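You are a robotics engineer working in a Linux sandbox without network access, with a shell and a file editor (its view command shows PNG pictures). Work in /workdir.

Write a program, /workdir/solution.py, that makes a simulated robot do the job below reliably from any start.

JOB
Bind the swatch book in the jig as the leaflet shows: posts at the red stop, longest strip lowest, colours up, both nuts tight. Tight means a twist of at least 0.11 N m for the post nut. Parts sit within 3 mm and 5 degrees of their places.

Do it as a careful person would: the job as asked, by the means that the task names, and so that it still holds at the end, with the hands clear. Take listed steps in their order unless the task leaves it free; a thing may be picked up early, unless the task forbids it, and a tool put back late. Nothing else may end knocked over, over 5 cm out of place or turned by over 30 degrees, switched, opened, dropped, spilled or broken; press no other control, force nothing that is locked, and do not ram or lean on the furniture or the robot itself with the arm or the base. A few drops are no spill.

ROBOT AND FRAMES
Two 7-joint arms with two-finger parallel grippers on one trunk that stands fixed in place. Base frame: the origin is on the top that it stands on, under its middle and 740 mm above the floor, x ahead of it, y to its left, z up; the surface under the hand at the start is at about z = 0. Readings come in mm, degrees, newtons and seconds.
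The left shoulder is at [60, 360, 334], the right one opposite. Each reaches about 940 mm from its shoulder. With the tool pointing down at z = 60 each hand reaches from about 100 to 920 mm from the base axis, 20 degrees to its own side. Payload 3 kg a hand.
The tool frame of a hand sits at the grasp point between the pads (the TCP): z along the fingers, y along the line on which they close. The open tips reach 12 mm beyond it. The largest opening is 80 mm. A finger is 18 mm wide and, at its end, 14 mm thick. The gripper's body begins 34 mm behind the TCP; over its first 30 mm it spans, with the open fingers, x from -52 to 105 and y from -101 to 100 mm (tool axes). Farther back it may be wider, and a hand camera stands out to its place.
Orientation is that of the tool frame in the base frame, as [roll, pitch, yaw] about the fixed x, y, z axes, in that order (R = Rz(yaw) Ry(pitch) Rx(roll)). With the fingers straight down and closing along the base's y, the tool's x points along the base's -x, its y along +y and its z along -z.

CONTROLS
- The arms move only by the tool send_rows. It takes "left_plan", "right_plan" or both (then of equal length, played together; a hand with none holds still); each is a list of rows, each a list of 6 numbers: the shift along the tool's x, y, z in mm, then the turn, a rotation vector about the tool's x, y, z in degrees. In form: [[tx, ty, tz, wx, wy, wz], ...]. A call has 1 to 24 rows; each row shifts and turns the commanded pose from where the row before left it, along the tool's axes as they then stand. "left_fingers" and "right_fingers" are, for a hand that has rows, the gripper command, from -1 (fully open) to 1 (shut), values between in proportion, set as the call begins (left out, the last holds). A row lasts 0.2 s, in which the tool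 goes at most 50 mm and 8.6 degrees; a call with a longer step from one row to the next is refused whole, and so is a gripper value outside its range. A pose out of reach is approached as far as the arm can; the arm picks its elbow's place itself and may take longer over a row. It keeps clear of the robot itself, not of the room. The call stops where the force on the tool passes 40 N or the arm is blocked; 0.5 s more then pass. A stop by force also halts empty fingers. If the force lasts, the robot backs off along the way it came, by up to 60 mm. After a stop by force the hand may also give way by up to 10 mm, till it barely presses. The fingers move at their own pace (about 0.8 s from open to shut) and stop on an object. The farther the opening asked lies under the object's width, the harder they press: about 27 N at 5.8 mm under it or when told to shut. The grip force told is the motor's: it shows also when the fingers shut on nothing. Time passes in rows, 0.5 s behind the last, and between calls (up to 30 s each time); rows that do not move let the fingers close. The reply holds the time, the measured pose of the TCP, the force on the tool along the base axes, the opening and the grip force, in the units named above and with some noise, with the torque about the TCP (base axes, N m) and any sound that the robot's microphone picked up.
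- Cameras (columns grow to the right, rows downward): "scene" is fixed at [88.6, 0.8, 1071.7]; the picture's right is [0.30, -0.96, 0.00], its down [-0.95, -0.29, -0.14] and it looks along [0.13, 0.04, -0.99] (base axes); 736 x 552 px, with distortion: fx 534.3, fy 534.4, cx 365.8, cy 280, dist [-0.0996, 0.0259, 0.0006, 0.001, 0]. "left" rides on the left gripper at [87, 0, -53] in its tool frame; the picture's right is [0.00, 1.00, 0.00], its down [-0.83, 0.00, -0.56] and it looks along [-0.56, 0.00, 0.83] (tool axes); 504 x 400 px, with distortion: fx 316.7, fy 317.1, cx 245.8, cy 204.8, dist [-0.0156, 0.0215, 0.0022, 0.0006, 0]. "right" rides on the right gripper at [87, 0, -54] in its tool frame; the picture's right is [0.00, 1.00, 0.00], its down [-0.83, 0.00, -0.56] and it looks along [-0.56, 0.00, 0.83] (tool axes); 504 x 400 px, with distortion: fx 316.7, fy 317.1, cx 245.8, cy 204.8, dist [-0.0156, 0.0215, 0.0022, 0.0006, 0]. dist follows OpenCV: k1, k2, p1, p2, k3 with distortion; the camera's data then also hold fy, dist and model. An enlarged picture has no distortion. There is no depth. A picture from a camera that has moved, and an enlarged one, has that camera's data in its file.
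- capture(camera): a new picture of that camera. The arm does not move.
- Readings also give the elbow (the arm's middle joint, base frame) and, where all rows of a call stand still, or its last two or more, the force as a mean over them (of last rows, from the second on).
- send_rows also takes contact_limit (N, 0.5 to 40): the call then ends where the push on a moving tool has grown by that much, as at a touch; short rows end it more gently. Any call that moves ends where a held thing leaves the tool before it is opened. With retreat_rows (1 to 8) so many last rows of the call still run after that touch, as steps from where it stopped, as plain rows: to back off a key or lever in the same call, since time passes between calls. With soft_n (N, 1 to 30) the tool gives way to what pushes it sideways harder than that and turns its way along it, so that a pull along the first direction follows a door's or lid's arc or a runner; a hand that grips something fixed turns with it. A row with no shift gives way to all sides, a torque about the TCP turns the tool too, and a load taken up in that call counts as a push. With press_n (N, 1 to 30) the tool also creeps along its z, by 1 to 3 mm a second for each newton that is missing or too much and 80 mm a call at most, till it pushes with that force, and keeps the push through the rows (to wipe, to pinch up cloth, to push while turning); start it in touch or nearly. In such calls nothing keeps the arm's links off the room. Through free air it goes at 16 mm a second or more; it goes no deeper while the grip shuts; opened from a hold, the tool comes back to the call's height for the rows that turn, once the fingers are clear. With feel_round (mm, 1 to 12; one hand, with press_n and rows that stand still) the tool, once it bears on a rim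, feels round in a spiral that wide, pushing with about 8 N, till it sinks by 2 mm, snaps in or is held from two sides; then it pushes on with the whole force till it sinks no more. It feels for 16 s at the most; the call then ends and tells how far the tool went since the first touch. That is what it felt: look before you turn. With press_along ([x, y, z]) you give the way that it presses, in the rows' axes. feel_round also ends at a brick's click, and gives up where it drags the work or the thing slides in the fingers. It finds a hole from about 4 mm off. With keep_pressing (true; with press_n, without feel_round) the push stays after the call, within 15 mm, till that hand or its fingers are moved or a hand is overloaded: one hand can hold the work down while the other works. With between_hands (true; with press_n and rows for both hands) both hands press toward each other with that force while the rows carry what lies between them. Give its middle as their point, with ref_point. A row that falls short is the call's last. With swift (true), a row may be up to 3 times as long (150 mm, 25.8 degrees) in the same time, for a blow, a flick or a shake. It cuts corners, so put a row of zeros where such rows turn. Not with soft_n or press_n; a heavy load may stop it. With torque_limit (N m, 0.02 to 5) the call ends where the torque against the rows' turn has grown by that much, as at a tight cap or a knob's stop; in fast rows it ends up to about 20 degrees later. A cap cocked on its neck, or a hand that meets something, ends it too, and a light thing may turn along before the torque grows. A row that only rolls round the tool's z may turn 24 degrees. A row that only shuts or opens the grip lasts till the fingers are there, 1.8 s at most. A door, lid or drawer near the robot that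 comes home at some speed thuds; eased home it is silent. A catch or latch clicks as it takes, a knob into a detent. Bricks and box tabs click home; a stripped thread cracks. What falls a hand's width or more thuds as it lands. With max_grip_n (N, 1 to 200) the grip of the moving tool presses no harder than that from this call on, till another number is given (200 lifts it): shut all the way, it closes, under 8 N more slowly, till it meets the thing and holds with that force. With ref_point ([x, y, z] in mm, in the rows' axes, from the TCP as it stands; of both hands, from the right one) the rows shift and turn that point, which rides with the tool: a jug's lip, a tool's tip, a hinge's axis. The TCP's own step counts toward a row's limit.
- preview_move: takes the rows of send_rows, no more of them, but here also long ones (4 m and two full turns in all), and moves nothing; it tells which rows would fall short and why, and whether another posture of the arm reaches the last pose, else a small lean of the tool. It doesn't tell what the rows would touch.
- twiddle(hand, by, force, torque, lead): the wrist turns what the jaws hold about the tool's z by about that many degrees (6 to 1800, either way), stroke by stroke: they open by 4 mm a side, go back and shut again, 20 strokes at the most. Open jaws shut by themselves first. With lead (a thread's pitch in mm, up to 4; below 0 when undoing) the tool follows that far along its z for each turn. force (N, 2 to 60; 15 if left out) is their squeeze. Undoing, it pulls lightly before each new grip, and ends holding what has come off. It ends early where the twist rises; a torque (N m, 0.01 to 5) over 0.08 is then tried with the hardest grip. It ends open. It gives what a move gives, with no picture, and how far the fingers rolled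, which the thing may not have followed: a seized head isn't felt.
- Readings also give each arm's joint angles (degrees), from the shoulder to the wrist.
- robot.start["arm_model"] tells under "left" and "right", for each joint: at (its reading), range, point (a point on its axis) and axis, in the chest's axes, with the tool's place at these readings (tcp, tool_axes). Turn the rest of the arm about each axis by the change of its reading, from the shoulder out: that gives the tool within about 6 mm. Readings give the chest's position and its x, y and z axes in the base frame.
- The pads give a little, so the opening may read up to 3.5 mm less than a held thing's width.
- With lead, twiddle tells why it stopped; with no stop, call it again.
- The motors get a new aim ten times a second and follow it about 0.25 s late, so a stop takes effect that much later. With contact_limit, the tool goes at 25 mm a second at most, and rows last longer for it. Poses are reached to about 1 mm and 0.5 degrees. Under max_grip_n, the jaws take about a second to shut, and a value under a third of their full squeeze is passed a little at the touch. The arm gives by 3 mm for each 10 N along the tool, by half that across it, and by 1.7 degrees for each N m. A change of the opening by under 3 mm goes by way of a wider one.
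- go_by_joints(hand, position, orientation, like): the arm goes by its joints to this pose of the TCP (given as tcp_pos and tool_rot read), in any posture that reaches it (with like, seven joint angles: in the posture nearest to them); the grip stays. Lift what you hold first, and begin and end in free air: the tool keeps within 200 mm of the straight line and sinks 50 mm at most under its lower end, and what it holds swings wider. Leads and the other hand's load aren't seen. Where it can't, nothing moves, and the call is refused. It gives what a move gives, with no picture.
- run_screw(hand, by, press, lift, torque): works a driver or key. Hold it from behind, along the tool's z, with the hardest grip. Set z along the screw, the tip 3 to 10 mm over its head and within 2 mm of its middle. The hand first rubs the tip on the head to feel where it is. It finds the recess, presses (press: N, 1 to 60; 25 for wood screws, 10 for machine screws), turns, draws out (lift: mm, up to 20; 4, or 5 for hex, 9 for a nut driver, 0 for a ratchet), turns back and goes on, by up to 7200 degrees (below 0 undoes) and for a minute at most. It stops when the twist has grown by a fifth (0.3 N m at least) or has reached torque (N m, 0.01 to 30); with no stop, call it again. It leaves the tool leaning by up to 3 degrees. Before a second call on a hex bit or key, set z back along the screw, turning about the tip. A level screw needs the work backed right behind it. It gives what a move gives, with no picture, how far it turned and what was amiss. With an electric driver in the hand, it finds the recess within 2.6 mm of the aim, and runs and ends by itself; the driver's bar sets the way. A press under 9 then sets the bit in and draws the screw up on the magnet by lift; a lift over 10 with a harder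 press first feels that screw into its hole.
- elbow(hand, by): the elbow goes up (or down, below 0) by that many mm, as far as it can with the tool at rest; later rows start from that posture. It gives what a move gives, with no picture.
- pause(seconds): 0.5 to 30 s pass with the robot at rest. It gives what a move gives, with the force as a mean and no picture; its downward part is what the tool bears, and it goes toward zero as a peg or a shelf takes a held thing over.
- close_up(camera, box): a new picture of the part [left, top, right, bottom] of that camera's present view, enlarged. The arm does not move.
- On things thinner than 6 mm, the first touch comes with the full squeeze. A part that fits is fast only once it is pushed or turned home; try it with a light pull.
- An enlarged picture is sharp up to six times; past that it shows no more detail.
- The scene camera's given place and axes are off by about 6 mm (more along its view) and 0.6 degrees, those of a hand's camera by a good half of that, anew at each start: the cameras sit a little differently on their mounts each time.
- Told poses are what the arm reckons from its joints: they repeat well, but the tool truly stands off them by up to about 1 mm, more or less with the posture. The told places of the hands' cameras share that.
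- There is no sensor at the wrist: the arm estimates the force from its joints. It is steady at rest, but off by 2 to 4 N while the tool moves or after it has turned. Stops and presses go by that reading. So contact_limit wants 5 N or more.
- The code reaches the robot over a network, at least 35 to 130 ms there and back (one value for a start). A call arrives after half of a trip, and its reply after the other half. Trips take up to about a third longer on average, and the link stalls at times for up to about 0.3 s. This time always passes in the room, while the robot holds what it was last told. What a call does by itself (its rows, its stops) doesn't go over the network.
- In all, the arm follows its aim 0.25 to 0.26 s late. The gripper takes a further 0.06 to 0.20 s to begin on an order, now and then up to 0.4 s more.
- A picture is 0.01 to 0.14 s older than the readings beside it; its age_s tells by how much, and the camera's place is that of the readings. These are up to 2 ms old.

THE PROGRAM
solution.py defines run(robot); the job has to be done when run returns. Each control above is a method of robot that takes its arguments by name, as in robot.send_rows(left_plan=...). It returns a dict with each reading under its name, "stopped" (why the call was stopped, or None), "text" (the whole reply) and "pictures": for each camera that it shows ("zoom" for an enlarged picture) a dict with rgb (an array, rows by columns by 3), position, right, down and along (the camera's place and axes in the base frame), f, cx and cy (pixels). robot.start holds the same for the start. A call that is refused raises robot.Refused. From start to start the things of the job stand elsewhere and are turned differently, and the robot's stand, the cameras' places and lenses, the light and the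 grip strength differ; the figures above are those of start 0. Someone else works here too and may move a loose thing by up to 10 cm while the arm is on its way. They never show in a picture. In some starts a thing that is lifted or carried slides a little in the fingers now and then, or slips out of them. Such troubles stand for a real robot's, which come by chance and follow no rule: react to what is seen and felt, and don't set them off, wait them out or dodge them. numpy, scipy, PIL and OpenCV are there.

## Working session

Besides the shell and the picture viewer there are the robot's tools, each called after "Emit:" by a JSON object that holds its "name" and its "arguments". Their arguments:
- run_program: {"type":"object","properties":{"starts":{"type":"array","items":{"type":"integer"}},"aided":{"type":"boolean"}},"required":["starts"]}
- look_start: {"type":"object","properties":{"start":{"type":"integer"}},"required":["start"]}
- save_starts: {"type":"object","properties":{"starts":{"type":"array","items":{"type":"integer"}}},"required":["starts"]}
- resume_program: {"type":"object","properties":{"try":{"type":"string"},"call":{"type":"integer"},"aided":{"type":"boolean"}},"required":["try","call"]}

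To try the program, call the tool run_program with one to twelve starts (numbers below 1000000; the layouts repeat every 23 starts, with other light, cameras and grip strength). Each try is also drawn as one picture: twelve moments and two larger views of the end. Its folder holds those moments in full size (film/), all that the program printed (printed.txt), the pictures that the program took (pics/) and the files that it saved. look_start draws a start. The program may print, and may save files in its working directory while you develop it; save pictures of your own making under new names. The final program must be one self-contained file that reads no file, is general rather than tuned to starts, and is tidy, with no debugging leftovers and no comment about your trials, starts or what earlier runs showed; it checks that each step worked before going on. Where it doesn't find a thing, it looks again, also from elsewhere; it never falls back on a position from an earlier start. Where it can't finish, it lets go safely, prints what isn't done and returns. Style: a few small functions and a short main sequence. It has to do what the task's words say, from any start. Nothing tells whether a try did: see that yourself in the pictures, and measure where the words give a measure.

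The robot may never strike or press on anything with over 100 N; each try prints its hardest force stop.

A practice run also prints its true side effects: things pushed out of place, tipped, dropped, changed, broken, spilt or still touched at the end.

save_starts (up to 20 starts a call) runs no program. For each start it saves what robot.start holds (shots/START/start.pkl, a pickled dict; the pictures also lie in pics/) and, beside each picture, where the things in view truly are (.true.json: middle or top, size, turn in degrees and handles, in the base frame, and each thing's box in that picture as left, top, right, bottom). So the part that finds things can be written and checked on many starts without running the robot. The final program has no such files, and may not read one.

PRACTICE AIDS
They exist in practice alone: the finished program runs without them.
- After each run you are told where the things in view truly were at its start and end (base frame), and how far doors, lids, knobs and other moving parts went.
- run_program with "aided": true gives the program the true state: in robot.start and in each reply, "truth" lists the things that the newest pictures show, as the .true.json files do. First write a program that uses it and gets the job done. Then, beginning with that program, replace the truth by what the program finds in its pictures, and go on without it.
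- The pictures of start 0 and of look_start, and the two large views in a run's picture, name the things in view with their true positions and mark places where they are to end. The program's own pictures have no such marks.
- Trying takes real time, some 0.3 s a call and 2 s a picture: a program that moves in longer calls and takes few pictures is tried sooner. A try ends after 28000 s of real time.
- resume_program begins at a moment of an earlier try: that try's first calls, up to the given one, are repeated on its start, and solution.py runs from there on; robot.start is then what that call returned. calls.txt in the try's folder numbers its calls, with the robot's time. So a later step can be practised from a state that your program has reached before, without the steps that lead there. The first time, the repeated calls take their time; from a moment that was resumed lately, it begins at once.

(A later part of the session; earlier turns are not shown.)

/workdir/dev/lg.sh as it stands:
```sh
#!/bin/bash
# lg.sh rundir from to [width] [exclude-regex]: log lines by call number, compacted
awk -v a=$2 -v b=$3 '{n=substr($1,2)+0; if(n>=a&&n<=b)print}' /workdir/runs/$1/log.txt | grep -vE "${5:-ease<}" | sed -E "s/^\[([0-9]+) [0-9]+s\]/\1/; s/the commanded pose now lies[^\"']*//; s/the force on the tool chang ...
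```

```bash
cd /workdir; cp -r src dev/src_055; for d in runs/055_*; do echo $d $(stat -c %y $d/log.txt | cut -c12-16) $(stat -c %w $d/log.txt | cut -c12-16); done; python dev/sm.py $(cd runs; ls -d 055_*); dev/lg.sh 055_start57 36 110 190 | head -120
```

```text
runs/055_start124 22:59 21:31
runs/055_start48 22:24 21:31
runs/055_start49 22:39 21:31
runs/055_start50 22:31 21:31
runs/055_start51 22:14 21:32
runs/055_start53 22:26 21:31
runs/055_start54 22:29 21:31
runs/055_start56 22:10 21:31
runs/055_start57 21:39 21:31
runs/055_start90 22:28 21:32
055_start124 | bac@0:l-1 pur@47:l0!,l0!,lay_flat77,l0!,l0!,l0!,l0,setdown117,l0 blu@145:l0,setdown166,l0 tea@198:l1,setdown229,l0 gre@256:l0 yel@290:r0,setdown314,l0 ora@344:l0,setdown367,l0 red@394:l1,setdown420,l0 fro@450:slide471,make_room471,l-1,setdown499,l0 fir@529:l0,T2178 sec@622:l0,STOP651,STOP658,STOP672,SCREW_ON681,setdown685,l-1,STOP712,TNone,make_room716,make_room734,make_room746,make_room760.. | end 949 330.0
055_start48 | bac@0:l0 pur@48:l0 blu@84:l0 tea@120:l-1 gre@145:l-1 yel@171:l-1 ora@196:l0 red@230:l1 fro@257:l-1 fir@288:l0,T2162 sec@373:l-1,T2162,T2,T2 | end 461 67.62
055_start49 | bac@0:l0 pur@50:lay_flat67,l0!,l0!,l0 blu@112:STOP126,lay_flat128,l0!,l0 tea@159:l-1 gre@184:l0 yel@218:slide231,make_room231,l1 ora@278:l0 red@317:l-1 fro@354:l1,STOP379,LOST379,slide397,make_room397,slide418,make_room418,r0!,STOP449,lay_flat451,l0!,l1!,r0!.. fir@570:l0,T2178 sec@660:l0,T2162,T18,T2 | end 758 107.5
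055_start50 | bac@0:l0,l1!,l1 pur@98:l0!,l0 blu@144:l0 tea@179:l-1 gre@204:l-1 yel@231:l-1 ora@256:l0 red@290:l1 fro@317:l-1 fir@348:l0,T2162 sec@433:l0,T2188,T11,T2 | end 531 77.00
055_start51 | bac@0:r0 pur@39:r0 blu@65:STOP77,l0 tea@93:l1 gre@121:short131,l-1!,l1 yel@168:r-1 ora@205:r-1 red@239:r0 fro@264:l0!,STOP283,r0,STOP287,LOST287,slide296,make_room296,r0!,l1!,l0 fir@369:l0,T2162 sec@401:l0,T2162,T2,T18 | end 453 71.47
055_start53 | bac@0:l0 pur@53:l0 blu@89:l0!,l0 tea@128:slide134,make_room134,l-1 gre@159:l-1 yel@185:l-1 ora@210:l0 red@245:l1 fro@272:l-1 fir@303:l-1,T2169 sec@376:l0,T2172,T2,T2 | end 473 83.95
055_start54 | bac@0:l0 pur@48:l0 blu@84:slide95,make_room95,l0 tea@127:l-1 gre@155:l-1 yel@180:l-1 ora@218:l1 red@257:short260,l-1!,short263,l-1!,STOP266,l-1!,l-1 fro@304:l-1 fir@347:l1,T2169 sec@420:l0,T2188,T18,T2 | end 519 78.79
055_start56 | bac@0:r0 pur@41:r1 blu@77:STOP92,l1!,lay_flat105,l1,setdown111,l1 tea@142:l1 gre@168:l1 yel@193:l0 ora@229:l0 red@266:r0 fro@297:r0 fir@322:r0,T2162 sec@354:r0,T2162,T2,T2 | end 398 73.05
055_start57 | bac@0:r0,r0 pur@65:short74,r1!,short75,short76,ref77,ref78,short79,short80,ref81,ref82,short83,short84,short85.. | end 263 55.09
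055_start90 | bac@0:l0 pur@51:l0 blu@89:l0 tea@124:l1 gre@150:l0 yel@184:l-1 ora@222:l1 red@261:l-1 fro@305:l-1 fir@348:l1,T2162 sec@422:l0,T2162,T12,T2 | end 520 70.25
36 fingers<let_go r [269.6 45.9 44.0] [-179.6 0.0 -0.5] w 66.0 q [12 30 42 140 -53 25 -80] 
37 lift<let_go r [269.7 45.8 88.0] [-179.6 0.0 -0.5] w 66.0 q [4 24 53 143 -42 28 -87] 
38 lift<deliver r [269.5 45.6 90.0] [-179.6 0.0 -0.5] w 80.1 q [3 24 53 143 -42 28 -87] 
39 FIT sight back cover view 39 [266.77 -0.2 21.64 89.7 5.32] q 0.78 moved [-0.18 2.68 2.63 5.32 -0.03 -0.02]
39 FIT sight back cover view 39 [270.38 -0.01 19.5 89.92 2.44] q 0.43 moved [0.03 -0.93 0.5 -2.39 -0.46 0.2 ]
39 >> choose back cover -> (-2.7 right0 (42.0 90 0 -10 58 -5))
40 glide<travel r [268.7 45.8 90.1] [-180.0 5.4 -0.5] w 80.1 q [-1 27 57 142 -36 31 -93] 
41 FIT sight back cover view 41 [266.77 -0.14 21.72 89.63 5.03] q 0.78 moved [0.06 0.01 0.08 -0.29 0.04 -0.08]
41 FIT sight back cover view 41 [266.76 -0.13 21.69 89.62 5.06] q 0.80 moved [0.07 0.02 0.05 -0.27 0.03 -0.08]
41 >> choose back cover -> (-2.7 right0 (42.0 90 0 -10 58 -5))
42 pick<fetch r [272.4 45.6 71.8] [-179.9 5.1 -0.2] w 70.0 q [3 29 52 141 -40 30 -91] 
43 FIT sight back cover view 43 [267.04 -0.15 21.85 89.86 4.73] q 0.75 moved [-0.02 -0.27 0.19 -0.33 0.1 0.23]
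43 FIT sight back cover view 43 [266.96 -0.13 21.76 89.84 4.78] q 0.75 moved [-0. -0.2 0.09 -0.28 0.08 0.22]
48 pick<fetch r [268.5 45.3 43.3] [179.9 5.1 -0.2] w 70.0 q [8 33 46 140 -46 27 -87] {cl8} 
49 fingers<pick r [268.8 45.6 43.3] [179.8 5.1 0.2] w 57.2 q [8 33 46 140 -46 27 -88] 
50 pick<fetch r [269.1 45.3 73.0] [179.8 5.1 0.2] w 57.2 q [3 29 52 141 -40 30 -92] 
51 FIT in_hand back cover view 51 [266.97 -0.72 51.54 89.69 5.05] q 0.77 moved [-0.29 0.3 0.06 0.27 0. -0.15]
51 FIT in_hand back cover view 51 [267.08 -0.74 51.64 89.76 4.98] q 0.74 moved [-0.3 0.19 0.16 0.2 0.06 -0.08]
51 >> pick right0 back cover -> [-0.38 45.94 21.74 90.5 179.84]
52 glide<travel r [233.9 101.3 85.7] [-179.9 -0.1 -0.1] w 57.2 q [15 29 50 136 -44 32 -80] 
53 FIT in_hand back cover view 53 [233.6 55.37 64.06 89.51 0.36] q 0.75 moved [-0.03 -0.12 0.18 -0.19 0.13 0.12]
53 FIT in_hand back cover view 53 [233.36 55.41 63.82 89.36 0.31] q 0.76 moved [0.01 0.12 -0.06 0. -0.02 -0.03]
53 FIT note_book view 53 [269.37 0.02 -0.06 89.87 0. ] q 0.78 moved [0.42 5.09 -0.06 -0. -0. 0.01]
53 >> look_at_book right0 back cover -> [-0.5 45.93 21.8 90.54 179.82]
58 lay_in_jig<deliver r [269.9 46.0 41.7] [-180.0 -0.1 0.5] w 57.2 q [13 31 41 140 -52 25 -81] {cl8} ["stopped in row 3 (right hand): LIMIT; "] STOP
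59 lay_in_jig<deliver r [270.1 46.1 41.5] [179.9 0.1 0.5] w 57.2 q [13 31 42 140 -52 25 -81] {'press_n': 6} 
60 lay_in_jig<deliver r [269.8 46.8 41.6] [179.9 0.1 0.5] w 57.2 q [13 31 42 140 -52 25 -81] {'press_n': 6} 
61 lay_in_jig<deliver r [270.8 46.7 41.5] [180.0 -0.1 0.5] w 57.2 q [13 31 41 140 -52 25 -81] {'press_n': 6} 
61 >> lay_in_jig right0 back cover -> True
62 fingers<let_go r [270.7 46.6 41.5] [180.0 0.0 0.5] w 66.0 q [13 31 41 140 -52 25 -81] 
63 lift<let_go r [269.5 45.8 88.2] [180.0 -0.1 0.5] w 66.0 q [5 24 52 143 -42 28 -88] 
64 lift<deliver r [269.5 45.8 90.1] [179.9 -0.1 0.5] w 80.1 q [4 23 53 143 -41 29 -89] 
65 FIT sight back cover view 65 [270.26 0.71 20.22 89.56 0.49] q 0.73 moved [0.69 -0.89 1.27 0.29 -0.39 -0.31]
65 FIT sight back cover view 65 [270.11 0.74 19.97 89.51 0.61] q 0.70 moved [0.72 -0.75 1.02 0.41 -0.46 -0.36]
65 >> bind back cover -> None
65 ===== purple strip
65 >> choose purple strip -> (69.5 right0 (66.5 0 0 7 50.0 0.2))
66 glide<change_posture r [285.6 -90.3 135.4] [-179.8 0.1 -143.2] w 80.1 q [2 -14 54 164 26 26 -4] 
67 swing<straighten r [285.1 -90.4 135.1] [-179.8 0.1 -143.2] w 80.1 q [26 -10 27 165 11 24 6] 
68 swing<straighten r [285.5 -90.1 135.6] [-179.8 0.1 -143.2] w 80.1 q [48 -9 2 165 0 24 13] 
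69 swing<change_posture r [349.1 -94.9 122.8] [174.8 18.6 -142.0] w 80.1 q [14 2 42 160 75 -2 -59] 
70 swing<change_posture r [220.1 -167.1 125.4] [-179.9 0.0 -141.3] w 80.1 q [-26 16 87 155 144 -29 -125] 
71 glide<travel r [318.9 -347.4 99.5] [-177.5 -0.3 51.6] w 80.1 q [-46 15 54 150 155 -24 -21] 
72 glide<travel r [256.7 -417.8 90.2] [-177.3 -0.3 -9.2] w 80.1 q [-80 9 68 160 159 -17 17] 
73 FIT sight purple strip view 73 [237.84 -410.14 11.57 170.46 21.08] q 0.96 moved [0.54 -0.81 0.34 -3. -0.31 -0.29]
73 FIT sight purple strip view 73 [237.83 -410.11 11.54 170.47 20.89] q 0.96 moved [0.56 -0.83 0.3 -2.81 -0.31 -0.28]
73 >> choose purple strip -> (68.3 right1 (66.5 0 0 7 50.0 0.2))
74 pick<fetch r [230.9 -411.5 81.6] [-176.7 -0.1 -9.7] w 56.1 q [-84 8 70 165 161 -14 14] ["SHORT: row 2 (row 2: the arm would meet the robot's body; short by 9.0 mm and 0.0 degrees)"] 
74 >> pick right1 purple strip -> None
74 >> choose purple strip -> (80.5 right1 (66.5 0 0 7 50.0 0.2))
75 glide<travel r [230.1 -410.9 81.9] [-176.6 0.0 -9.7] w 80.1 q [-84 8 71 165 162 -14 14] ["SHORT: row 1 (row 1: the arm would meet the robot's body; short by 6.0 mm and 0.0 degrees)"] 
76 lift<glide r [230.1 -410.9 81.9] [-176.6 0.0 -9.7] w 80.1 q [-84 8 71 165 162 -14 14] ["SHORT: row 1 (row 1: the arm would meet the robot's body; short by 5.0 mm and 0.0 degrees)"] 
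77 REFUSED gj noway
78 REFUSED gj noway
79 glide<travel r [230.1 -411.0 81.9] [-176.6 0.0 -9.7] w 80.1 q [-84 8 71 165 162 -14 14] ["SHORT: row 1 (row 1: the arm would meet the robot's body; short by 5.0 mm and 0.0 degrees)"] 
80 lift<glide r [230.1 -410.9 81.9] [-176.6 0.0 -9.7] w 80.1 q [-84 8 71 165 162 -14 14] ["SHORT: row 1 (row 1: the arm would meet the robot's body; short by 5.0 mm and 0.0 degrees)"] 
81 REFUSED gj noway
82 REFUSED gj noway
83 glide<travel r [230.1 -410.9 81.9] [-176.6 0.0 -9.7] w 80.1 q [-84 8 71 165 162 -14 14] ["SHORT: row 1 (row 1: the arm would meet the robot's body; short by 5.0 mm and 0.0 degrees)"] 
83 >> choose purple strip -> (90.8 right1 (154.5 180 0 7 50.0 23.6))
84 glide<travel r [230.1 -410.9 81.9] [-176.6 0.0 -9.7] w 80.1 q [-84 8 71 165 162 -14 14] ["SHORT: row 1 (row 1: the arm would meet the robot's body; short by 5.0 mm and 0.0 degrees)"] 
85 lift<glide r [230.1 -410.9 81.9] [-176.6 0.0 -9.7] w 80.1 q [-84 8 71 165 162 -14 14] ["SHORT: row 1 (row 1: the arm would meet the robot's body; short by 5.0 mm and 0.0 degrees)"] 
86 REFUSED gj noway
87 REFUSED gj noway
88 glide<travel r [230.1 -410.9 81.9] [-176.6 0.0 -9.7] w 80.1 q [-84 8 71 165 162 -14 14] ["SHORT: row 1 (row 1: the arm would meet the robot's body; short by 5.0 mm and 0.0 degrees)"] 
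89 lift<glide r [230.1 -410.9 81.9] [-176.6 0.0 -9.7] w 80.1 q [-84 8 71 165 162 -14 14] ["SHORT: row 1 (row 1: the arm would meet the robot's body; short by 5.0 mm and 0.0 degrees)"] 
90 REFUSED gj noway
91 REFUSED gj noway
92 glide<travel r [230.1 -411.0 81.9] [-176.6 0.0 -9.7] w 80.1 q [-84 8 71 165 162 -14 14] ["SHORT: row 1 (row 1: the arm would meet the robot's body; short by 5.0 mm and 0.0 degrees)"] 
92 >> choose purple strip -> (96.3 right1 (106.5 0 0 7 50.0 18.8))
93 glide<travel r [230.1 -410.9 81.9] [-176.6 0.0 -9.7] w 80.1 q [-84 8 71 165 162 -14 14] ["SHORT: row 1 (row 1: the arm would meet the robot's body; short by 5.0 mm and 0.0 degrees)"] 
94 lift<glide r [230.1 -410.9 81.9] [-176.6 0.0 -9.7] w 80.1 q [-84 8 71 165 162 -14 14] ["SHORT: row 1 (row 1: the arm would meet the robot's body; short by 5.0 mm and 0.0 degrees)"] 
95 REFUSED gj noway
96 REFUSED gj noway
97 glide<travel r [230.1 -410.9 81.9] [-176.6 0.0 -9.7] w 80.1 q [-84 8 71 165 162 -14 14] ["SHORT: row 1 (row 1: the arm would meet the robot's body; short by 5.0 mm and 0.0 degrees)"] 
98 lift<glide r [230.1 -410.9 81.9] [-176.6 0.0 -9.7] w 80.1 q [-84 8 71 165 162 -14 14] ["SHORT: row 1 (row 1: the arm would meet the robot's body; short by 5.0 mm and 0.0 degrees)"] 
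99 REFUSED gj noway
100 REFUSED gj noway
101 glide<travel r [230.1 -411.0 81.9] [-176.6 0.0 -9.7] w 80.1 q [-84 8 71 165 162 -14 14] ["SHORT: row 1 (row 1: the arm would meet the robot's body; short by 5.0 mm and 0.0 degrees)"] 
101 >> choose purple strip -> (103.0 right1 (154.5 180 0 7 50.0 23.6))
102 glide<travel r [230.1 -410.9 81.9] [-176.6 0.0 -9.7] w 80.1 q [-84 8 71 165 162 -14 14] ["SHORT: row 1 (row 1: the arm would meet the robot's body; short by 5.0 mm and 0.0 degrees)"] 
103 lift<glide r [230.1 -410.9 81.9] [-176.6 0.0 -9.7] w 80.1 q [-84 8 71 165 162 -14 14] ["SHORT: row 1 (row 1: the arm would meet the robot's body; short by 5.0 mm and 0.0 degrees)"] 
104 REFUSED gj noway
105 REFUSED gj noway
106 glide<travel r [230.1 -410.9 81.9] [-176.6 0.0 -9.7] w 80.1 q [-84 8 71 165 162 -14 14] ["SHORT: row 1 (row 1: the arm would meet the robot's body; short by 5.0 mm and 0.0 degrees)"] 
107 lift<glide r [230.1 -410.9 81.9] [-176.6 0.0 -9.7] w 80.1 q [-84 8 71 165 162 -14 14] ["SHORT: row 1 (row 1: the arm would meet the robot's body; short by 5.0 mm and 0.0 degrees)"] 
108 REFUSED gj noway
109 REFUSED gj noway
110 glide<travel r [230.1 -411.0 81.9] [-176.6 0.0 -9.7] w 80.1 q [-84 8 71 165 162 -14 14] ["SHORT: row 1 (row 1: the arm would meet the robot's body; short by 5.0 mm and 0.0 degrees)"] 
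110 >> choose purple strip -> (119.1 right1 (114.5 180 0 7 50.0 19.6))
```

```bash
cd /workdir; n=$(grep "===== second nut" runs/055_start124/log.txt | sed -E 's/^\[([0-9]+).*/\1/'); dev/lg.sh 055_start124 $((n+20)) 949 200 zzzz | grep -v "turn_tight<" | head -60; dev/lg.sh 055_start124 $((n+20)) 949 200 zzzz | grep "turn_tight<" | sed -n '1,8p;$p'
```

```text
642 swing<change_posture l [250.4 38.6 115.8] [161.4 -2.3 28.6] w 22.9 q [91 4 -47 159 -90 -6 -16] 
643 swing<change_posture l [221.5 86.9 110.1] [167.5 2.3 26.8] w 22.9 q [109 9 -67 156 -120 -17 13] 
644 swing<change_posture l [222.9 169.1 125.3] [-179.9 0.0 28.6] w 22.9 q [124 15 -84 154 -148 -28 39] 
645 glide<travel l [260.5 319.8 90.1] [179.9 -0.2 29.5] w 22.9 q [74 9 -73 162 -150 -17 1] 
646 FIT fit_part view 646 [260.39 319.94 73.8 -0.2 0.02] q 0.82 moved [0.06 0.24 0.07 0. 0. -0. ]
646 FIT note_book view 646 [220.01 349.66 19. 89.64 0. ] q 0.93 moved [-0.72 0.98 0. -0. -0. 0.01]
646 FIT note_book view 646 [219.94 349.65 18.99 89.64 0. ] q 0.93 moved [-0.01 0.06 -0.01 0. 0. 0. ]
646 >> look_at_book left-1 second nut -> [-0.08 -0.21 16.3 -150.3 179.78]
647 ease<screw_on l [221.2 369.1 70.8] [-178.2 4.3 29.5] w 22.9 q [45 11 -62 167 -143 -15 -24] 
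648 ease<screw_on l [222.0 369.8 71.8] [-177.7 4.5 29.5] w 22.9 q [46 12 -63 167 -144 -16 -23] 
649 ease<screw_on l [221.7 370.0 70.6] [-178.1 4.2 29.5] w 22.9 q [44 11 -62 167 -143 -15 -24] 
650 ease<screw_on l [221.9 369.7 71.9] [-177.7 4.5 29.0] w 22.9 q [46 12 -63 167 -144 -16 -23] 
651 screw_on<deliver l [221.1 368.9 68.2] [-178.7 2.2 29.2] w 22.9 q [44 9 -62 169 -143 -12 -25] {cl5.5} [ "stopped in row 7 (left hand): the arm was blocked (arm near the robot's body); the commanded
652 FIT fit_part view 652 [220.42 368.9 51.96 -0.53 2.79] q 0.77 moved [0.22 -0.16 0.04 -0. 0.01 -0. ]
653 screw_on<deliver l [222.6 369.0 74.4] [-176.1 7.5 29.4] w 22.9 q [48 16 -62 164 -144 -20 -21] [] 
654 ease<screw_on l [222.3 370.1 71.2] [-178.3 3.8 29.2] w 22.9 q [45 11 -63 167 -144 -15 -24] [] 
655 ease<screw_on l [223.4 370.4 71.9] [-178.2 3.8 29.7] w 22.9 q [46 11 -63 167 -144 -15 -23] [] 
656 ease<screw_on l [222.3 371.3 71.8] [-178.2 3.8 29.2] w 22.9 q [46 11 -63 167 -144 -15 -24] [] 
657 ease<screw_on l [222.5 370.5 70.4] [-178.2 3.9 29.3] w 22.9 q [45 11 -62 167 -144 -15 -24] [] 
658 screw_on<deliver l [222.7 370.2 67.9] [-178.9 2.6 29.6] w 22.9 q [42 9 -61 168 -142 -12 -27] {cl5.5} [ "stopped in row 6 (left hand): the arm was blocked (arm near the robot's body); the commanded
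659 FIT fit_part view 659 [221.97 370.09 51.67 -0.12 3.06] q 0.77 moved [0.01 0. 0.01 -0. 0. -0. ]
660 screw_on<deliver l [224.7 369.8 74.3] [-176.4 7.0 29.9] w 22.9 q [47 15 -63 164 -143 -20 -21] [] 
661 ease<screw_on l [220.1 368.7 71.4] [-177.5 5.2 29.3] w 22.9 q [46 12 -62 167 -143 -16 -24] [] 
662 ease<screw_on l [220.6 369.8 70.8] [-178.0 4.9 29.3] w 22.9 q [44 12 -62 167 -143 -16 -25] [] 
663 ease<screw_on l [219.8 368.9 71.1] [-177.3 4.8 29.3] w 22.9 q [47 12 -63 167 -144 -16 -22] [] 
664 ease<screw_on l [219.9 369.0 70.9] [-177.5 5.2 29.8] w 22.9 q [45 12 -62 167 -143 -16 -24] [] 
665 screw_on<deliver l [219.6 369.2 70.1] [-178.3 3.9 29.7] w 22.9 q [44 11 -62 168 -143 -14 -24] {cl5.5} [ "stopped in row 4 (left hand): LIMIT; "] STOP
666 FIT fit_part view 666 [218.34 368.99 53.81 -0.04 4.49] q 0.77 moved [-0.12 -0.07 -0.09 0. 0. -0. ]
667 screw_on<deliver l [222.4 369.1 75.3] [-175.2 10.2 30.1] w 22.9 q [46 19 -61 163 -143 -24 -22] [] 
668 ease<screw_on l [221.7 368.5 71.6] [-177.7 4.0 29.3] w 22.9 q [47 11 -64 167 -144 -15 -22] [] 
669 ease<screw_on l [221.6 368.5 71.5] [-177.7 4.1 29.3] w 22.9 q [47 12 -64 167 -144 -15 -22] [] 
670 ease<screw_on l [222.6 368.2 71.2] [-178.4 4.3 29.3] w 22.9 q [45 11 -62 167 -143 -15 -25] [] 
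671 ease<screw_on l [222.4 368.0 71.1] [-178.2 3.9 29.7] w 22.9 q [46 11 -63 167 -143 -15 -23] [] 
672 screw_on<deliver l [221.6 368.5 67.5] [-178.7 2.0 29.4] w 22.9 q [44 9 -62 169 -142 -12 -26] {cl5.5} [ "stopped in row 7 (left hand): the arm was blocked (arm near the robot's body); the commanded
673 FIT fit_part view 673 [220.99 368.49 51.26 -0.33 2.63] q 0.83 moved [0.12 0.03 0.08 -0. 0. -0. ]
674 screw_on<deliver l [223.2 368.2 73.7] [-176.4 6.8 29.7] w 22.9 q [48 15 -63 165 -143 -20 -21] [] 
675 ease<screw_on l [220.4 372.1 71.0] [-177.7 4.5 29.1] w 22.9 q [45 12 -63 167 -144 -16 -24] [] 
676 ease<screw_on l [221.2 371.6 70.6] [-177.9 5.0 29.6] w 22.9 q [44 12 -62 167 -143 -16 -25] [] 
677 ease<screw_on l [220.5 370.8 71.6] [-177.6 4.5 29.7] w 22.9 q [46 12 -64 167 -144 -16 -23] [] 
678 ease<screw_on l [220.6 370.7 71.6] [-177.6 4.5 29.2] w 22.9 q [46 12 -63 167 -144 -16 -23] [] 
679 screw_on<deliver l [221.1 371.2 69.8] [-178.2 3.9 29.1] w 22.9 q [44 11 -62 167 -143 -14 -26] {cl5.5} [ "stopped in row 4 (left hand): LIMIT; "] STOP
680 FIT fit_part view 680 [219.84 370.98 53.5 -0.65 4.54] q 0.77 moved [-0.1 -0.07 -0.09 -0. 0. -0. ]
681 screw_on<deliver l [222.9 370.8 76.3] [-175.4 9.5 29.5] w 22.9 q [47 18 -62 163 -143 -23 -22] [] 
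681 >> screw_on left-1 second nut -> False
681 >> free_spot left-1 second nut -> [320. 460. 0. -0. 0.]
682 glide<travel l [320.4 460.0 24.0] [-175.4 9.5 29.9] w 22.9 q [5 33 -30 138 -150 -26 -22] [] 
683 set_down<deliver l [320.3 460.2 18.0] [-175.4 9.6 29.9] w 22.9 q [4 34 -30 138 -149 -25 -22] {cl8} [] 
684 fingers<let_go l [320.2 460.0 17.3] [-175.4 9.6 29.9] w 45.9 q [4 34 -30 138 -149 -25 -22] [] 
685 lift<let_go l [320.2 460.6 90.6] [-175.6 9.4 30.0] w 45.9 q [10 22 -33 140 -164 -33 -8] [] 
685 >> set_down left-1 second nut -> None
686 lift<deliver l [320.2 460.5 90.5] [-175.6 9.4 29.9] w 79.9 q [10 22 -33 140 -164 -33 -8] [] 
687 FIT fit_part view 687 [316.33 459.79 0.23 -0. 0.02] q 0.87 moved [-3.67 -0.21 0.23 0.02 -0.01 -0. ]
687 >> choose second nut -> (12.3 left-1 (11.7 210 0 -5 23.4 0))
688 glide<travel l [316.4 460.0 90.1] [-180.0 0.0 30.3] w 79.9 q [9 14 -37 148 -157 -22 -18] [] 
689 FIT fit_part view 689 [316.4 459.98 0.38 -0. 0.02] q 0.75 moved [0.08 0.19 0.14 0.02 -0.01 -0. ]
689 >> choose second nut -> (12.2 left-1 (11.7 210 0 -5 23.4 0))
690 pick<fetch l [316.1 459.9 45.2] [-179.8 0.1 29.7] w 35.0 q [-2 21 -29 149 -142 -16 -36] [] 
691 FIT fit_part view 691 [316.54 459.92 0.28 0. 0.01] q 0.85 moved [0.14 -0.05 -0.09 0.01 -0. 0. ]
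692 ease<pick l [316.2 460.0 44.3] [-179.9 0.0 30.3] w 35.0 q [-3 21 -28 149 -142 -16 -36] [] 
693 ease<pick l [316.8 459.6 41.2] [179.6 -0.2 29.8] w 35.0 q [-5 21 -26 149 -141 -15 -39] [] 
708 turn_tight<screw_on l [221.8 370.6 66.3] [-179.9 2.0 -0.7] w 36.1 q [23 7 -35 166 -159 -10 -34] {'by': 60 'force': 15 'torque': 0.16 'lead': 1.0} [ 'fingers rolled: 60.0' 'strokes: 2'] 
709 turn_tight<screw_on l [220.3 368.5 61.6] [-180.0 -0.2 29.6] w 36.1 q [20 6 -39 170 -147 -6 -23] [] 
710 turn_tight<screw_on l [221.3 369.2 61.2] [-179.8 -0.3 -0.8] w 36.6 q [14 6 -29 168 -154 -7 -42] {'by': 60 'force': 15 'torque': 0.16 'lead': 1.0} [ 'fingers rolled: 60.0' 'strokes: 2'] 
711 turn_tight<screw_on l [220.0 369.2 61.2] [179.9 0.2 29.1] w 36.6 q [19 6 -39 170 -145 -7 -25] [] 
712 turn_tight<screw_on l [219.9 369.4 62.0] [179.8 -0.2 -10.9] w 23.6 q [10 6 -26 168 -156 -7 -50] {'by': 60 'force': 15 'torque': 0.16 'lead': 1.0} [ 'fingers rolled: 40.0' 'strokes: 1' 'stopped: th
712 turn_tight<screw_on l [219.9 369.4 62.0] [179.8 -0.2 -10.9] w 23.6 q [10 6 -26 168 -156 -7 -50] {'by': 60 'force': 15 'torque': 0.16 'lead': 1.0} [ 'fingers rolled: 40.0' 'strokes: 1' 'stopped: th
```

```bash
cd /workdir; dev/lg.sh 055_start124 703 742 330 zzzz | cut -c1-330; echo; dev/lg.sh 055_start54 257 270 230; echo;  dev/lg.sh 055_start51 128 134 230; dev/lg.sh 055_start56 88 96 260;  dev/lg.sh 055_start51 75 79 260
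```

```text
703 ease<screw_on l [219.8 368.3 71.3] [-177.8 4.9 29.5] w 22.8 q [34 10 -47 165 -155 -15 -8] [] 
704 ease<screw_on l [220.7 367.8 70.4] [-177.1 4.7 29.6] w 22.8 q [35 10 -47 165 -155 -15 -6] [] 
705 ease<screw_on l [219.8 368.4 71.2] [-177.8 4.9 29.5] w 22.8 q [33 10 -47 165 -155 -15 -8] [] 
706 screw_on<deliver l [220.3 368.7 65.2] [-178.8 1.9 29.4] w 22.8 q [29 8 -44 167 -152 -10 -13] {cl5.5} [ "stopped in row 9 (left hand): LIMIT; "] STOP
707 FIT fit_part view 707 [221.15 369.27 49.34 -0.42 2.21] q 0.85 moved [0.33 0.02 0.02 -0. 0. -0. ]
708 turn_tight<screw_on l [221.8 370.6 66.3] [-179.9 2.0 -0.7] w 36.1 q [23 7 -35 166 -159 -10 -34] {'by': 60 'force': 15 'torque': 0.16 'lead': 1.0} [ 'fingers rolled: 60.0' 'strokes: 2'] 
709 turn_tight<screw_on l [220.3 368.5 61.6] [-180.0 -0.2 29.6] w 36.1 q [20 6 -39 170 -147 -6 -23] [] 
710 turn_tight<screw_on l [221.3 369.2 61.2] [-179.8 -0.3 -0.8] w 36.6 q [14 6 -29 168 -154 -7 -42] {'by': 60 'force': 15 'torque': 0.16 'lead': 1.0} [ 'fingers rolled: 60.0' 'strokes: 2'] 
711 turn_tight<screw_on l [220.0 369.2 61.2] [179.9 0.2 29.1] w 36.6 q [19 6 -39 170 -145 -7 -25] [] 
712 turn_tight<screw_on l [219.9 369.4 62.0] [179.8 -0.2 -10.9] w 23.6 q [10 6 -26 168 -156 -7 -50] {'by': 60 'force': 15 'torque': 0.16 'lead': 1.0} [ 'fingers rolled: 40.0' 'strokes: 1' 'stopped: the arm has no room for the strokes'] STOP
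712 >> turn_tight left-1 second nut -> None
712 >> screw_on left-1 second nut -> True
713 fingers<let_go l [219.3 368.6 62.0] [179.8 -0.2 -10.8] w 45.6 q [11 6 -26 168 -156 -7 -50] [] 
714 lift<let_go l [266.0 371.0 89.8] [179.7 -0.1 -10.8] w 45.6 q [35 6 -44 160 -165 -16 -34] [] 
715 lift<deliver l [265.8 371.0 89.6] [179.8 -0.2 -10.8] w 79.6 q [35 6 -44 160 -165 -16 -34] [] 
716 FIT fit_part view 716 [161.6 379.33 7.72 -28.59 53.13] q 0.80 moved [-10.9 6.83 7.72 12.64 52.16 -26.81]
716 FIT fit_part view 716 [177.89 455.56 6.65 -96.9 75.26] q 0.57 moved [-2.11 13.06 6.65 63.71 53.79 -79.91]
716 FIT fit_part view 716 [146.65 445.7 11.39 3.31 90. ] q 0.63 moved [-10.85 0.7 11.39 -2.6 89.97 2.6 ]
716 FIT fit_part view 716 [137.62 477.51 8.17 -61.9 68.2 ] q 0.57 moved [-7.38 7.51 8.17 37.2 60.74 -53.71]
716 FIT fit_part view 716 [171.52 373.41 32.49 -0. 180. ] q 0.87 moved [-13.48 0.91 23.49 -0. -180. 0. ]
716 FIT fit_part view 716 [161.81 437.84 20.41 27.16 90. ] q 0.58 moved [-5.69 -4.66 11.41 -21.3 88.16 21.29]
716 FIT fit_part view 716 [184.85 371.88 43.4 -0. 180. ] q 0.80 moved [-12.65 1.88 23.4 -0. -180. 0. ]
716 FIT fit_part view 716 [190.81 422.15 31.91 61.02 90. ] q 0.55 moved [-11.69 -7.85 11.91 -47.5 80.61 47.5 ]
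716 FIT fit_part view 716 [214.74 368.75 41.74 164.99 68.42] q 0.77 moved [2.24 -1.25 10.74 -93.16 5.5 135.42]
716 FIT fit_part view 716 [198.99 418.74 42.62 35.5 90. ] q 0.52 moved [-13.51 -6.26 11.62 -27.8 86.85 27.8 ]
716 FIT fit_part view 716 [223.48 381.88 54.55 -89.4 90. ] q 0.64 moved [-6.52 11.88 11.55 68.84 69.57 -68.84]
716 FIT fit_part view 716 [220.58 421.13 43.46 -0. 0.01] q 0.78 moved [-6.92 3.63 0.46 0.01 -0.01 -0. ]
716 >> choose second nut -> (inf None None)
716 >> make_room second nut -> False
717 glide<change_posture l [219.7 553.2 126.7] [180.0 0.1 128.7] w 79.6 q [28 23 -92 157 -134 -33 24] [] 
718 swing<change_posture l [327.5 629.3 98.7] [165.1 -5.3 129.6] w 79.6 q [-12 7 -44 161 -66 -4 -41] [] 
719 swing<change_posture l [285.9 629.5 134.5] [179.9 0.1 126.9] w 79.6 q [-50 -9 -1 165 0 24 -103] [] 
720 glide<travel l [361.0 639.3 439.8] [179.9 -26.9 -179.9] w 79.6 q [-58 -14 21 116 -12 98 -38] [] 
722 glide<travel l [360.5 330.4 440.6] [-179.9 -27.2 180.0] w 79.6 q [-44 -37 37 127 14 110 -17] [] 
724 glide<travel l [239.4 671.2 300.4] [179.9 -0.1 -119.8] w 79.6 q [-75 -33 14 154 9 58 -7] [] 
725 glide<travel r [359.2 20.8 440.0] [-180.0 -27.0 180.0] w 80.0 q [-53 -31 78 101 40 112 23] [] 
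726 glide<travel r [359.4 20.5 439.8] [-180.0 -27.0 179.9] w 80.0 q [-53 -31 78 101 40 112 23] [] 
728 lift<glide r [359.4 20.5 439.8] [-180.0 -27.0 179.9] w 80.0 q [-53 -31 78 101 40 112 23] [] 
729 swing<straighten r [359.3 20.5 439.7] [-180.0 -27.1 179.8] w 80.0 q [-30 -6 70 104 23 100 39] [] 
730 swing<straighten r [359.9 20.6 439.7] [179.9 -26.9 179.7] w 80.0 q [8 -2 34 104 20 98 42] [] 
731 swing<straighten r [359.8 20.6 440.0] [179.9 -26.9 179.7] w 80.0 q [50 -2 -6 104 18 98 43] [] 
732 swing<straighten r [359.8 20.6 440.0] [179.9 -26.9 179.7] w 80.0 q [50 -2 -6 104 18 98 43] [] 
733 glide<travel r [360.9 -289.8 440.2] [-179.9 -27.2 -179.8] w 80.0 q [41 -30 -25 128 -3 106 22] [] 
734 FIT fit_part view 721 [210.36 340.64 0.01 -0. 0.01] q 0.93 moved [0.36 0.64 0.01 0. -0. -0. ]
734 FIT fit_part view 721 [211.05 398.89 0.02 -0. 0.01] q 0.92 moved [1.05 1.39 0.02 0. 0. -0. ]
734 FIT fit_part view 723 [607.98 463.48 11.52 145.88 90. ] q 0.53 moved [7.98 -11.52 11.52 -107.84 33.09 107.84]
734 FIT fit_part view 723 [590.7 497.04 6.38 -8.66 69.58] q 0.73 moved [-14.3 -0.46 6.38 8.03 69.15 -5.63]
734 FIT fit_part view 727 [195.29 406.78 11.61 32.22 90. ] q 0.91 moved [-12.21 -3.22 11.61 -25.25 87.41 25.25]
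734 FIT fit_part view 727 [487.18 -384.4 7.79 -7.61 76.21] q 0.68 moved [-10.32 3.1 7.79 6.96 75.92 -4.96]
734 FIT fit_part view 727 [493.12 -341.82 6.31 -7.85 66.72] q 0.67 moved [-14.38 3.18 6.31 7.29 66.34 -5.14]
734 FIT fit_part view 727 [162.42 -173.27 11.61 82.29 89.99] q 0.57 moved [2.42 -5.77 11.61 -63.56 72.75 63.58]
734 FIT fit_part view 727 [402.11 -172.04 9.89 98.04 72.36] q 0.55 moved [-2.89 -4.54 9.89 -62.39 50.71 81.72]
734 FIT fit_part view 734 [332.63 -624.98 11.59 30.64 90. ] q 0.52 moved [-7.37 -4.98 11.59 -24.02 87.66 24.02]
734 FIT fit_part view 734 [160.74 -653.36 9.5 -176.3 75.45] q 0.62 moved [5.74 1.64 9.5 108.68 4.92 -140.59]
734 FIT fit_part view 734 [494.11 -580.15 11.61 -84.1 90. ] q 0.65 moved [4.11 14.85 11.61 64.92 71.97 -64.92]
734 >> choose second nut -> (inf None None)
734 >> make_room second nut -> False
735 glide<travel r [240.3 -671.8 300.4] [-179.9 -0.1 119.9] w 80.0 q [-4 -51 -52 152 -40 71 33] [] 
736 glide<travel l [331.3 760.5 380.7] [179.9 -42.1 179.9] w 79.6 q [-65 5 22 106 -30 101 -40] [] 
738 glide<travel l [329.6 459.2 379.7] [179.9 -42.1 179.9] w 79.6 q [-53 -26 36 133 -3 107 -26] [] 
740 glide<travel l [330.1 160.1 379.7] [-180.0 -41.7 179.9] w 79.6 q [-39 -28 56 126 28 114 5] [] 
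742 glide<travel l [237.9 672.2 300.3] [-179.9 0.1 -119.7] w 79.6 q [-78 -33 17 154 11 58 -9] [] 

257 FIT sight orange strip view 257 [270.93 432.82 38.11 90.19 0.36] q 0.78 moved [0.7 -0.13 1.05 -0.06 0.36 0.3 ]
257 FIT sight orange strip view 257 [270.92 432.8 38.06 90.19 0.38] q 0.78 moved [0.68 -0.13 1. -0.06 0.37 0.3 ]
257 >> bind orange strip -> None
257 ===== red strip
257 >> choose red strip -> (19.3 left-1 (81.5 180 0 7 50.0 3.5))
258 glide<travel l [199.8 509.9 89.8] [-179.4 -0.3 -179.7] w 80.2 q [20 13 -80 164 -139 -20 80] 
259 FIT sight red strip view 259 [152.6 490.48 1.9 179.89 0.33] q 0.88 moved [-0.94 2.57 -1.65 -0.54 0.58 -0.5 ]
259 FIT sight red strip view 259 [152.52 490.56 2.23 179.83 0.24] q 0.92 moved [-0.86 2.49 -1.32 -0.47 0.41 -0.56]
259 >> choose red strip -> (19.4 left-1 (81.5 180 0 7 50.0 3.5))
260 pick<fetch l [192.6 498.7 89.8] [-179.9 0.1 179.8] w 55.9 q [26 10 -87 166 -142 -17 83] ["SHORT: row 2 (row 2: the arm would meet the robot's body; short by 11.0 mm and 0.0 degrees)"] 
260 >> pick left-1 red strip -> None
260 >> choose red strip -> (31.6 left-1 (81.5 180 0 7 50.0 3.5))
261 glide<travel l [201.2 508.0 89.7] [-179.8 0.0 179.8] w 80.2 q [22 12 -82 164 -139 -19 80] 
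262 FIT sight red strip view 262 [152.36 490.61 2.84 179.71 0.42] q 0.93 moved [0.16 -0.05 -0.36 -0.11 -0.54 -0.12]
262 FIT sight red strip view 262 [152.33 490.62 2.84 179.72 0.37] q 0.97 moved [0.19 -0.06 -0.35 -0.1 -0.49 -0.11]
262 >> choose red strip -> (31.4 left-1 (81.5 180 0 7 50.0 3.5))
263 pick<fetch l [190.5 497.4 89.8] [-179.7 -0.5 179.8] w 55.9 q [27 11 -87 166 -142 -18 83] ["SHORT: row 2 (row 2: the arm would meet the robot's body; short by 9.0 mm and 0.0 degrees)"] 
263 >> pick left-1 red strip -> None
263 >> choose red strip -> (68.1 left-1 (81.5 180 0 7 50.0 3.5))
264 glide<travel l [201.8 508.7 89.8] [179.9 -0.4 179.8] w 80.2 q [22 13 -82 164 -139 -19 81] 
265 FIT sight red strip view 265 [152.87 490.72 2.25 179.76 0.63] q 0.84 moved [-0.54 -0.1 -1.1 0.47 0.1 0.03]
265 FIT sight red strip view 265 [152.67 490.81 2.64 179.76 0.48] q 0.97 moved [-0.34 -0.19 -0.7 0.26 0.05 0.03]
265 >> choose red strip -> (67.8 left-1 (81.5 180 0 7 50.0 3.5))
266 pick<fetch l [185.5 489.5 70.2] [-179.4 -0.6 179.7] w 55.9 q [-2 9 -59 166 -143 -12 84] [ "stopped in row 4 (left hand): the arm was blocked (arm near the robot's body); the commanded pose is now the measured one"] STOP
266 >> pick left-1 red strip -> None
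266 >> choose red strip -> (99.5 left-1 (89.5 0 0 7 50.0 4.2))
267 glide<travel l [232.4 529.6 90.1] [-180.0 0.0 14.6] w 80.2 q [-6 11 -46 154 -156 -20 -60] [] 
268 glide<travel l [206.8 503.4 90.1] [179.7 0.0 -0.4] w 80.2 q [-5 6 -45 160 -164 -17 -65] [] 
269 FIT sight red strip view 269 [150.61 491.17 2.66 179.89 0.18] q 1.00 moved [2.07 -0.35 -0.76 -0.45 0.15 0.14]
269 FIT sight red strip view 269 [150.86 491.18 2.93 179.89 0.17] q 1.00 moved [1.82 -0.36 -0.49 -0.48 0.19 0.14]
269 >> choose red strip -> (98.1 left-1 (89.5 0 0 7 50.0 4.2))
270 pick<fetch l [190.1 490.6 39.5] [-179.8 0.5 -0.2] w 55.9 q [-52 11 -12 167 -133 -2 -111] [] 

128 swing<change_posture l [222.3 168.8 126.2] [180.0 0.2 28.5] w 80.1 q [124 14 -85 154 -148 -28 39] [] 
129 glide<travel l [252.0 290.8 90.2] [-179.3 -0.4 0.5] w 80.1 q [79 8 -67 161 -156 -17 -10] [] 
130 FIT sight green strip view 130 [270.06 300.04 15.09 -179.85 0.06] q 0.95 moved [0.05 -0.7 0.26 0.71 -0.31 -0.03]
130 FIT sight green strip view 130 [270.06 300.04 15.09 -179.85 0.05] q 0.95 moved [0.05 -0.7 0.25 0.66 -0.31 -0.04]
130 >> choose green strip -> (13.5 left-1 (26.0 0 0 7 50.0 3.2))
131 pick<fetch l [234.3 299.1 89.2] [179.8 0.1 0.2] w 55.9 q [81 5 -70 164 -161 -15 -7] ["SHORT: row 2 (row 2: the arm would meet the robot's body; short by 3.0 mm and 0.0 degrees)" ] 
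131 >> pick left-1 green strip -> None
131 >> choose green strip -> (16.4 left-1 (66.0 180 0 7 50.0 0.8))
132 glide<change_posture l [221.1 168.3 125.2] [-179.7 0.0 28.7] w 55.9 q [125 17 -86 155 -144 -29 35] [] 
133 swing<change_posture l [272.1 34.5 114.3] [162.6 -4.8 29.7] w 55.9 q [86 4 -42 160 -72 -3 -34] [] 
134 swing<change_posture l [286.0 90.4 134.6] [179.8 -0.1 27.0] w 55.9 q [50 -9 0 165 0 24 -103] [] 
91 pick<fetch l [207.5 514.1 14.5] [177.2 0.0 2.4] w 56.0 q [-49 20 16 159 136 -4 12] {cl8} ["stopped in row 6 (left hand): LIMIT; "] STOP
92 fingers<pick l [207.8 511.7 29.5] [178.5 -0.2 2.5] w 17.9 q [-51 17 19 160 136 -6 13] [ 'stopped in row 1 (left hand): the force on the tool passed its limit at 40 N (the readings are from after the stop); the commanded pose is now the measured one'] STOP
93 fingers<pick l [208.0 511.6 32.1] [178.6 0.0 2.6] w 15.1 q [-53 16 20 160 136 -6 14] [] 
94 fingers<pick l [207.7 511.5 32.3] [178.4 0.1 2.6] w 56.2 q [-54 17 21 161 136 -7 14] [] 
95 pick<fetch l [207.7 515.2 37.1] [176.5 -0.9 2.1] w 56.2 q [-71 18 35 160 135 -10 9] [] 
95 >> pick left1 blue strip -> None
95 >> choose blue strip -> (68.0 left1 (85.0 0 0 7 50.0 2.0))
96 glide<travel l [223.3 515.5 89.5] [177.1 -0.1 2.0] w 80.0 q [-100 14 63 157 150 -21 -7] [] 
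76 pick<fetch l [378.5 371.8 11.9] [180.0 0.4 -179.9] w 55.9 q [-2 18 3 166 12 -5 -11] {cl8} 
77 fingers<pick l [378.7 371.5 12.0] [-179.9 0.0 179.9] w 49.5 q [-2 18 3 166 12 -4 -11] [ 'stopped in row 1 (left hand): the force on the tool passed its limit at 40 N (the readings are from after the stop); the commanded pose is now the measured one'] STOP
78 fingers<pick l [378.6 371.8 11.9] [-179.9 0.0 179.9] w 49.5 q [-2 18 3 166 12 -4 -11] [] 
79 pick<fetch l [378.8 371.7 41.8] [-179.8 0.0 179.9] w 49.5 q [2 10 -1 168 12 2 -11] [] 
```

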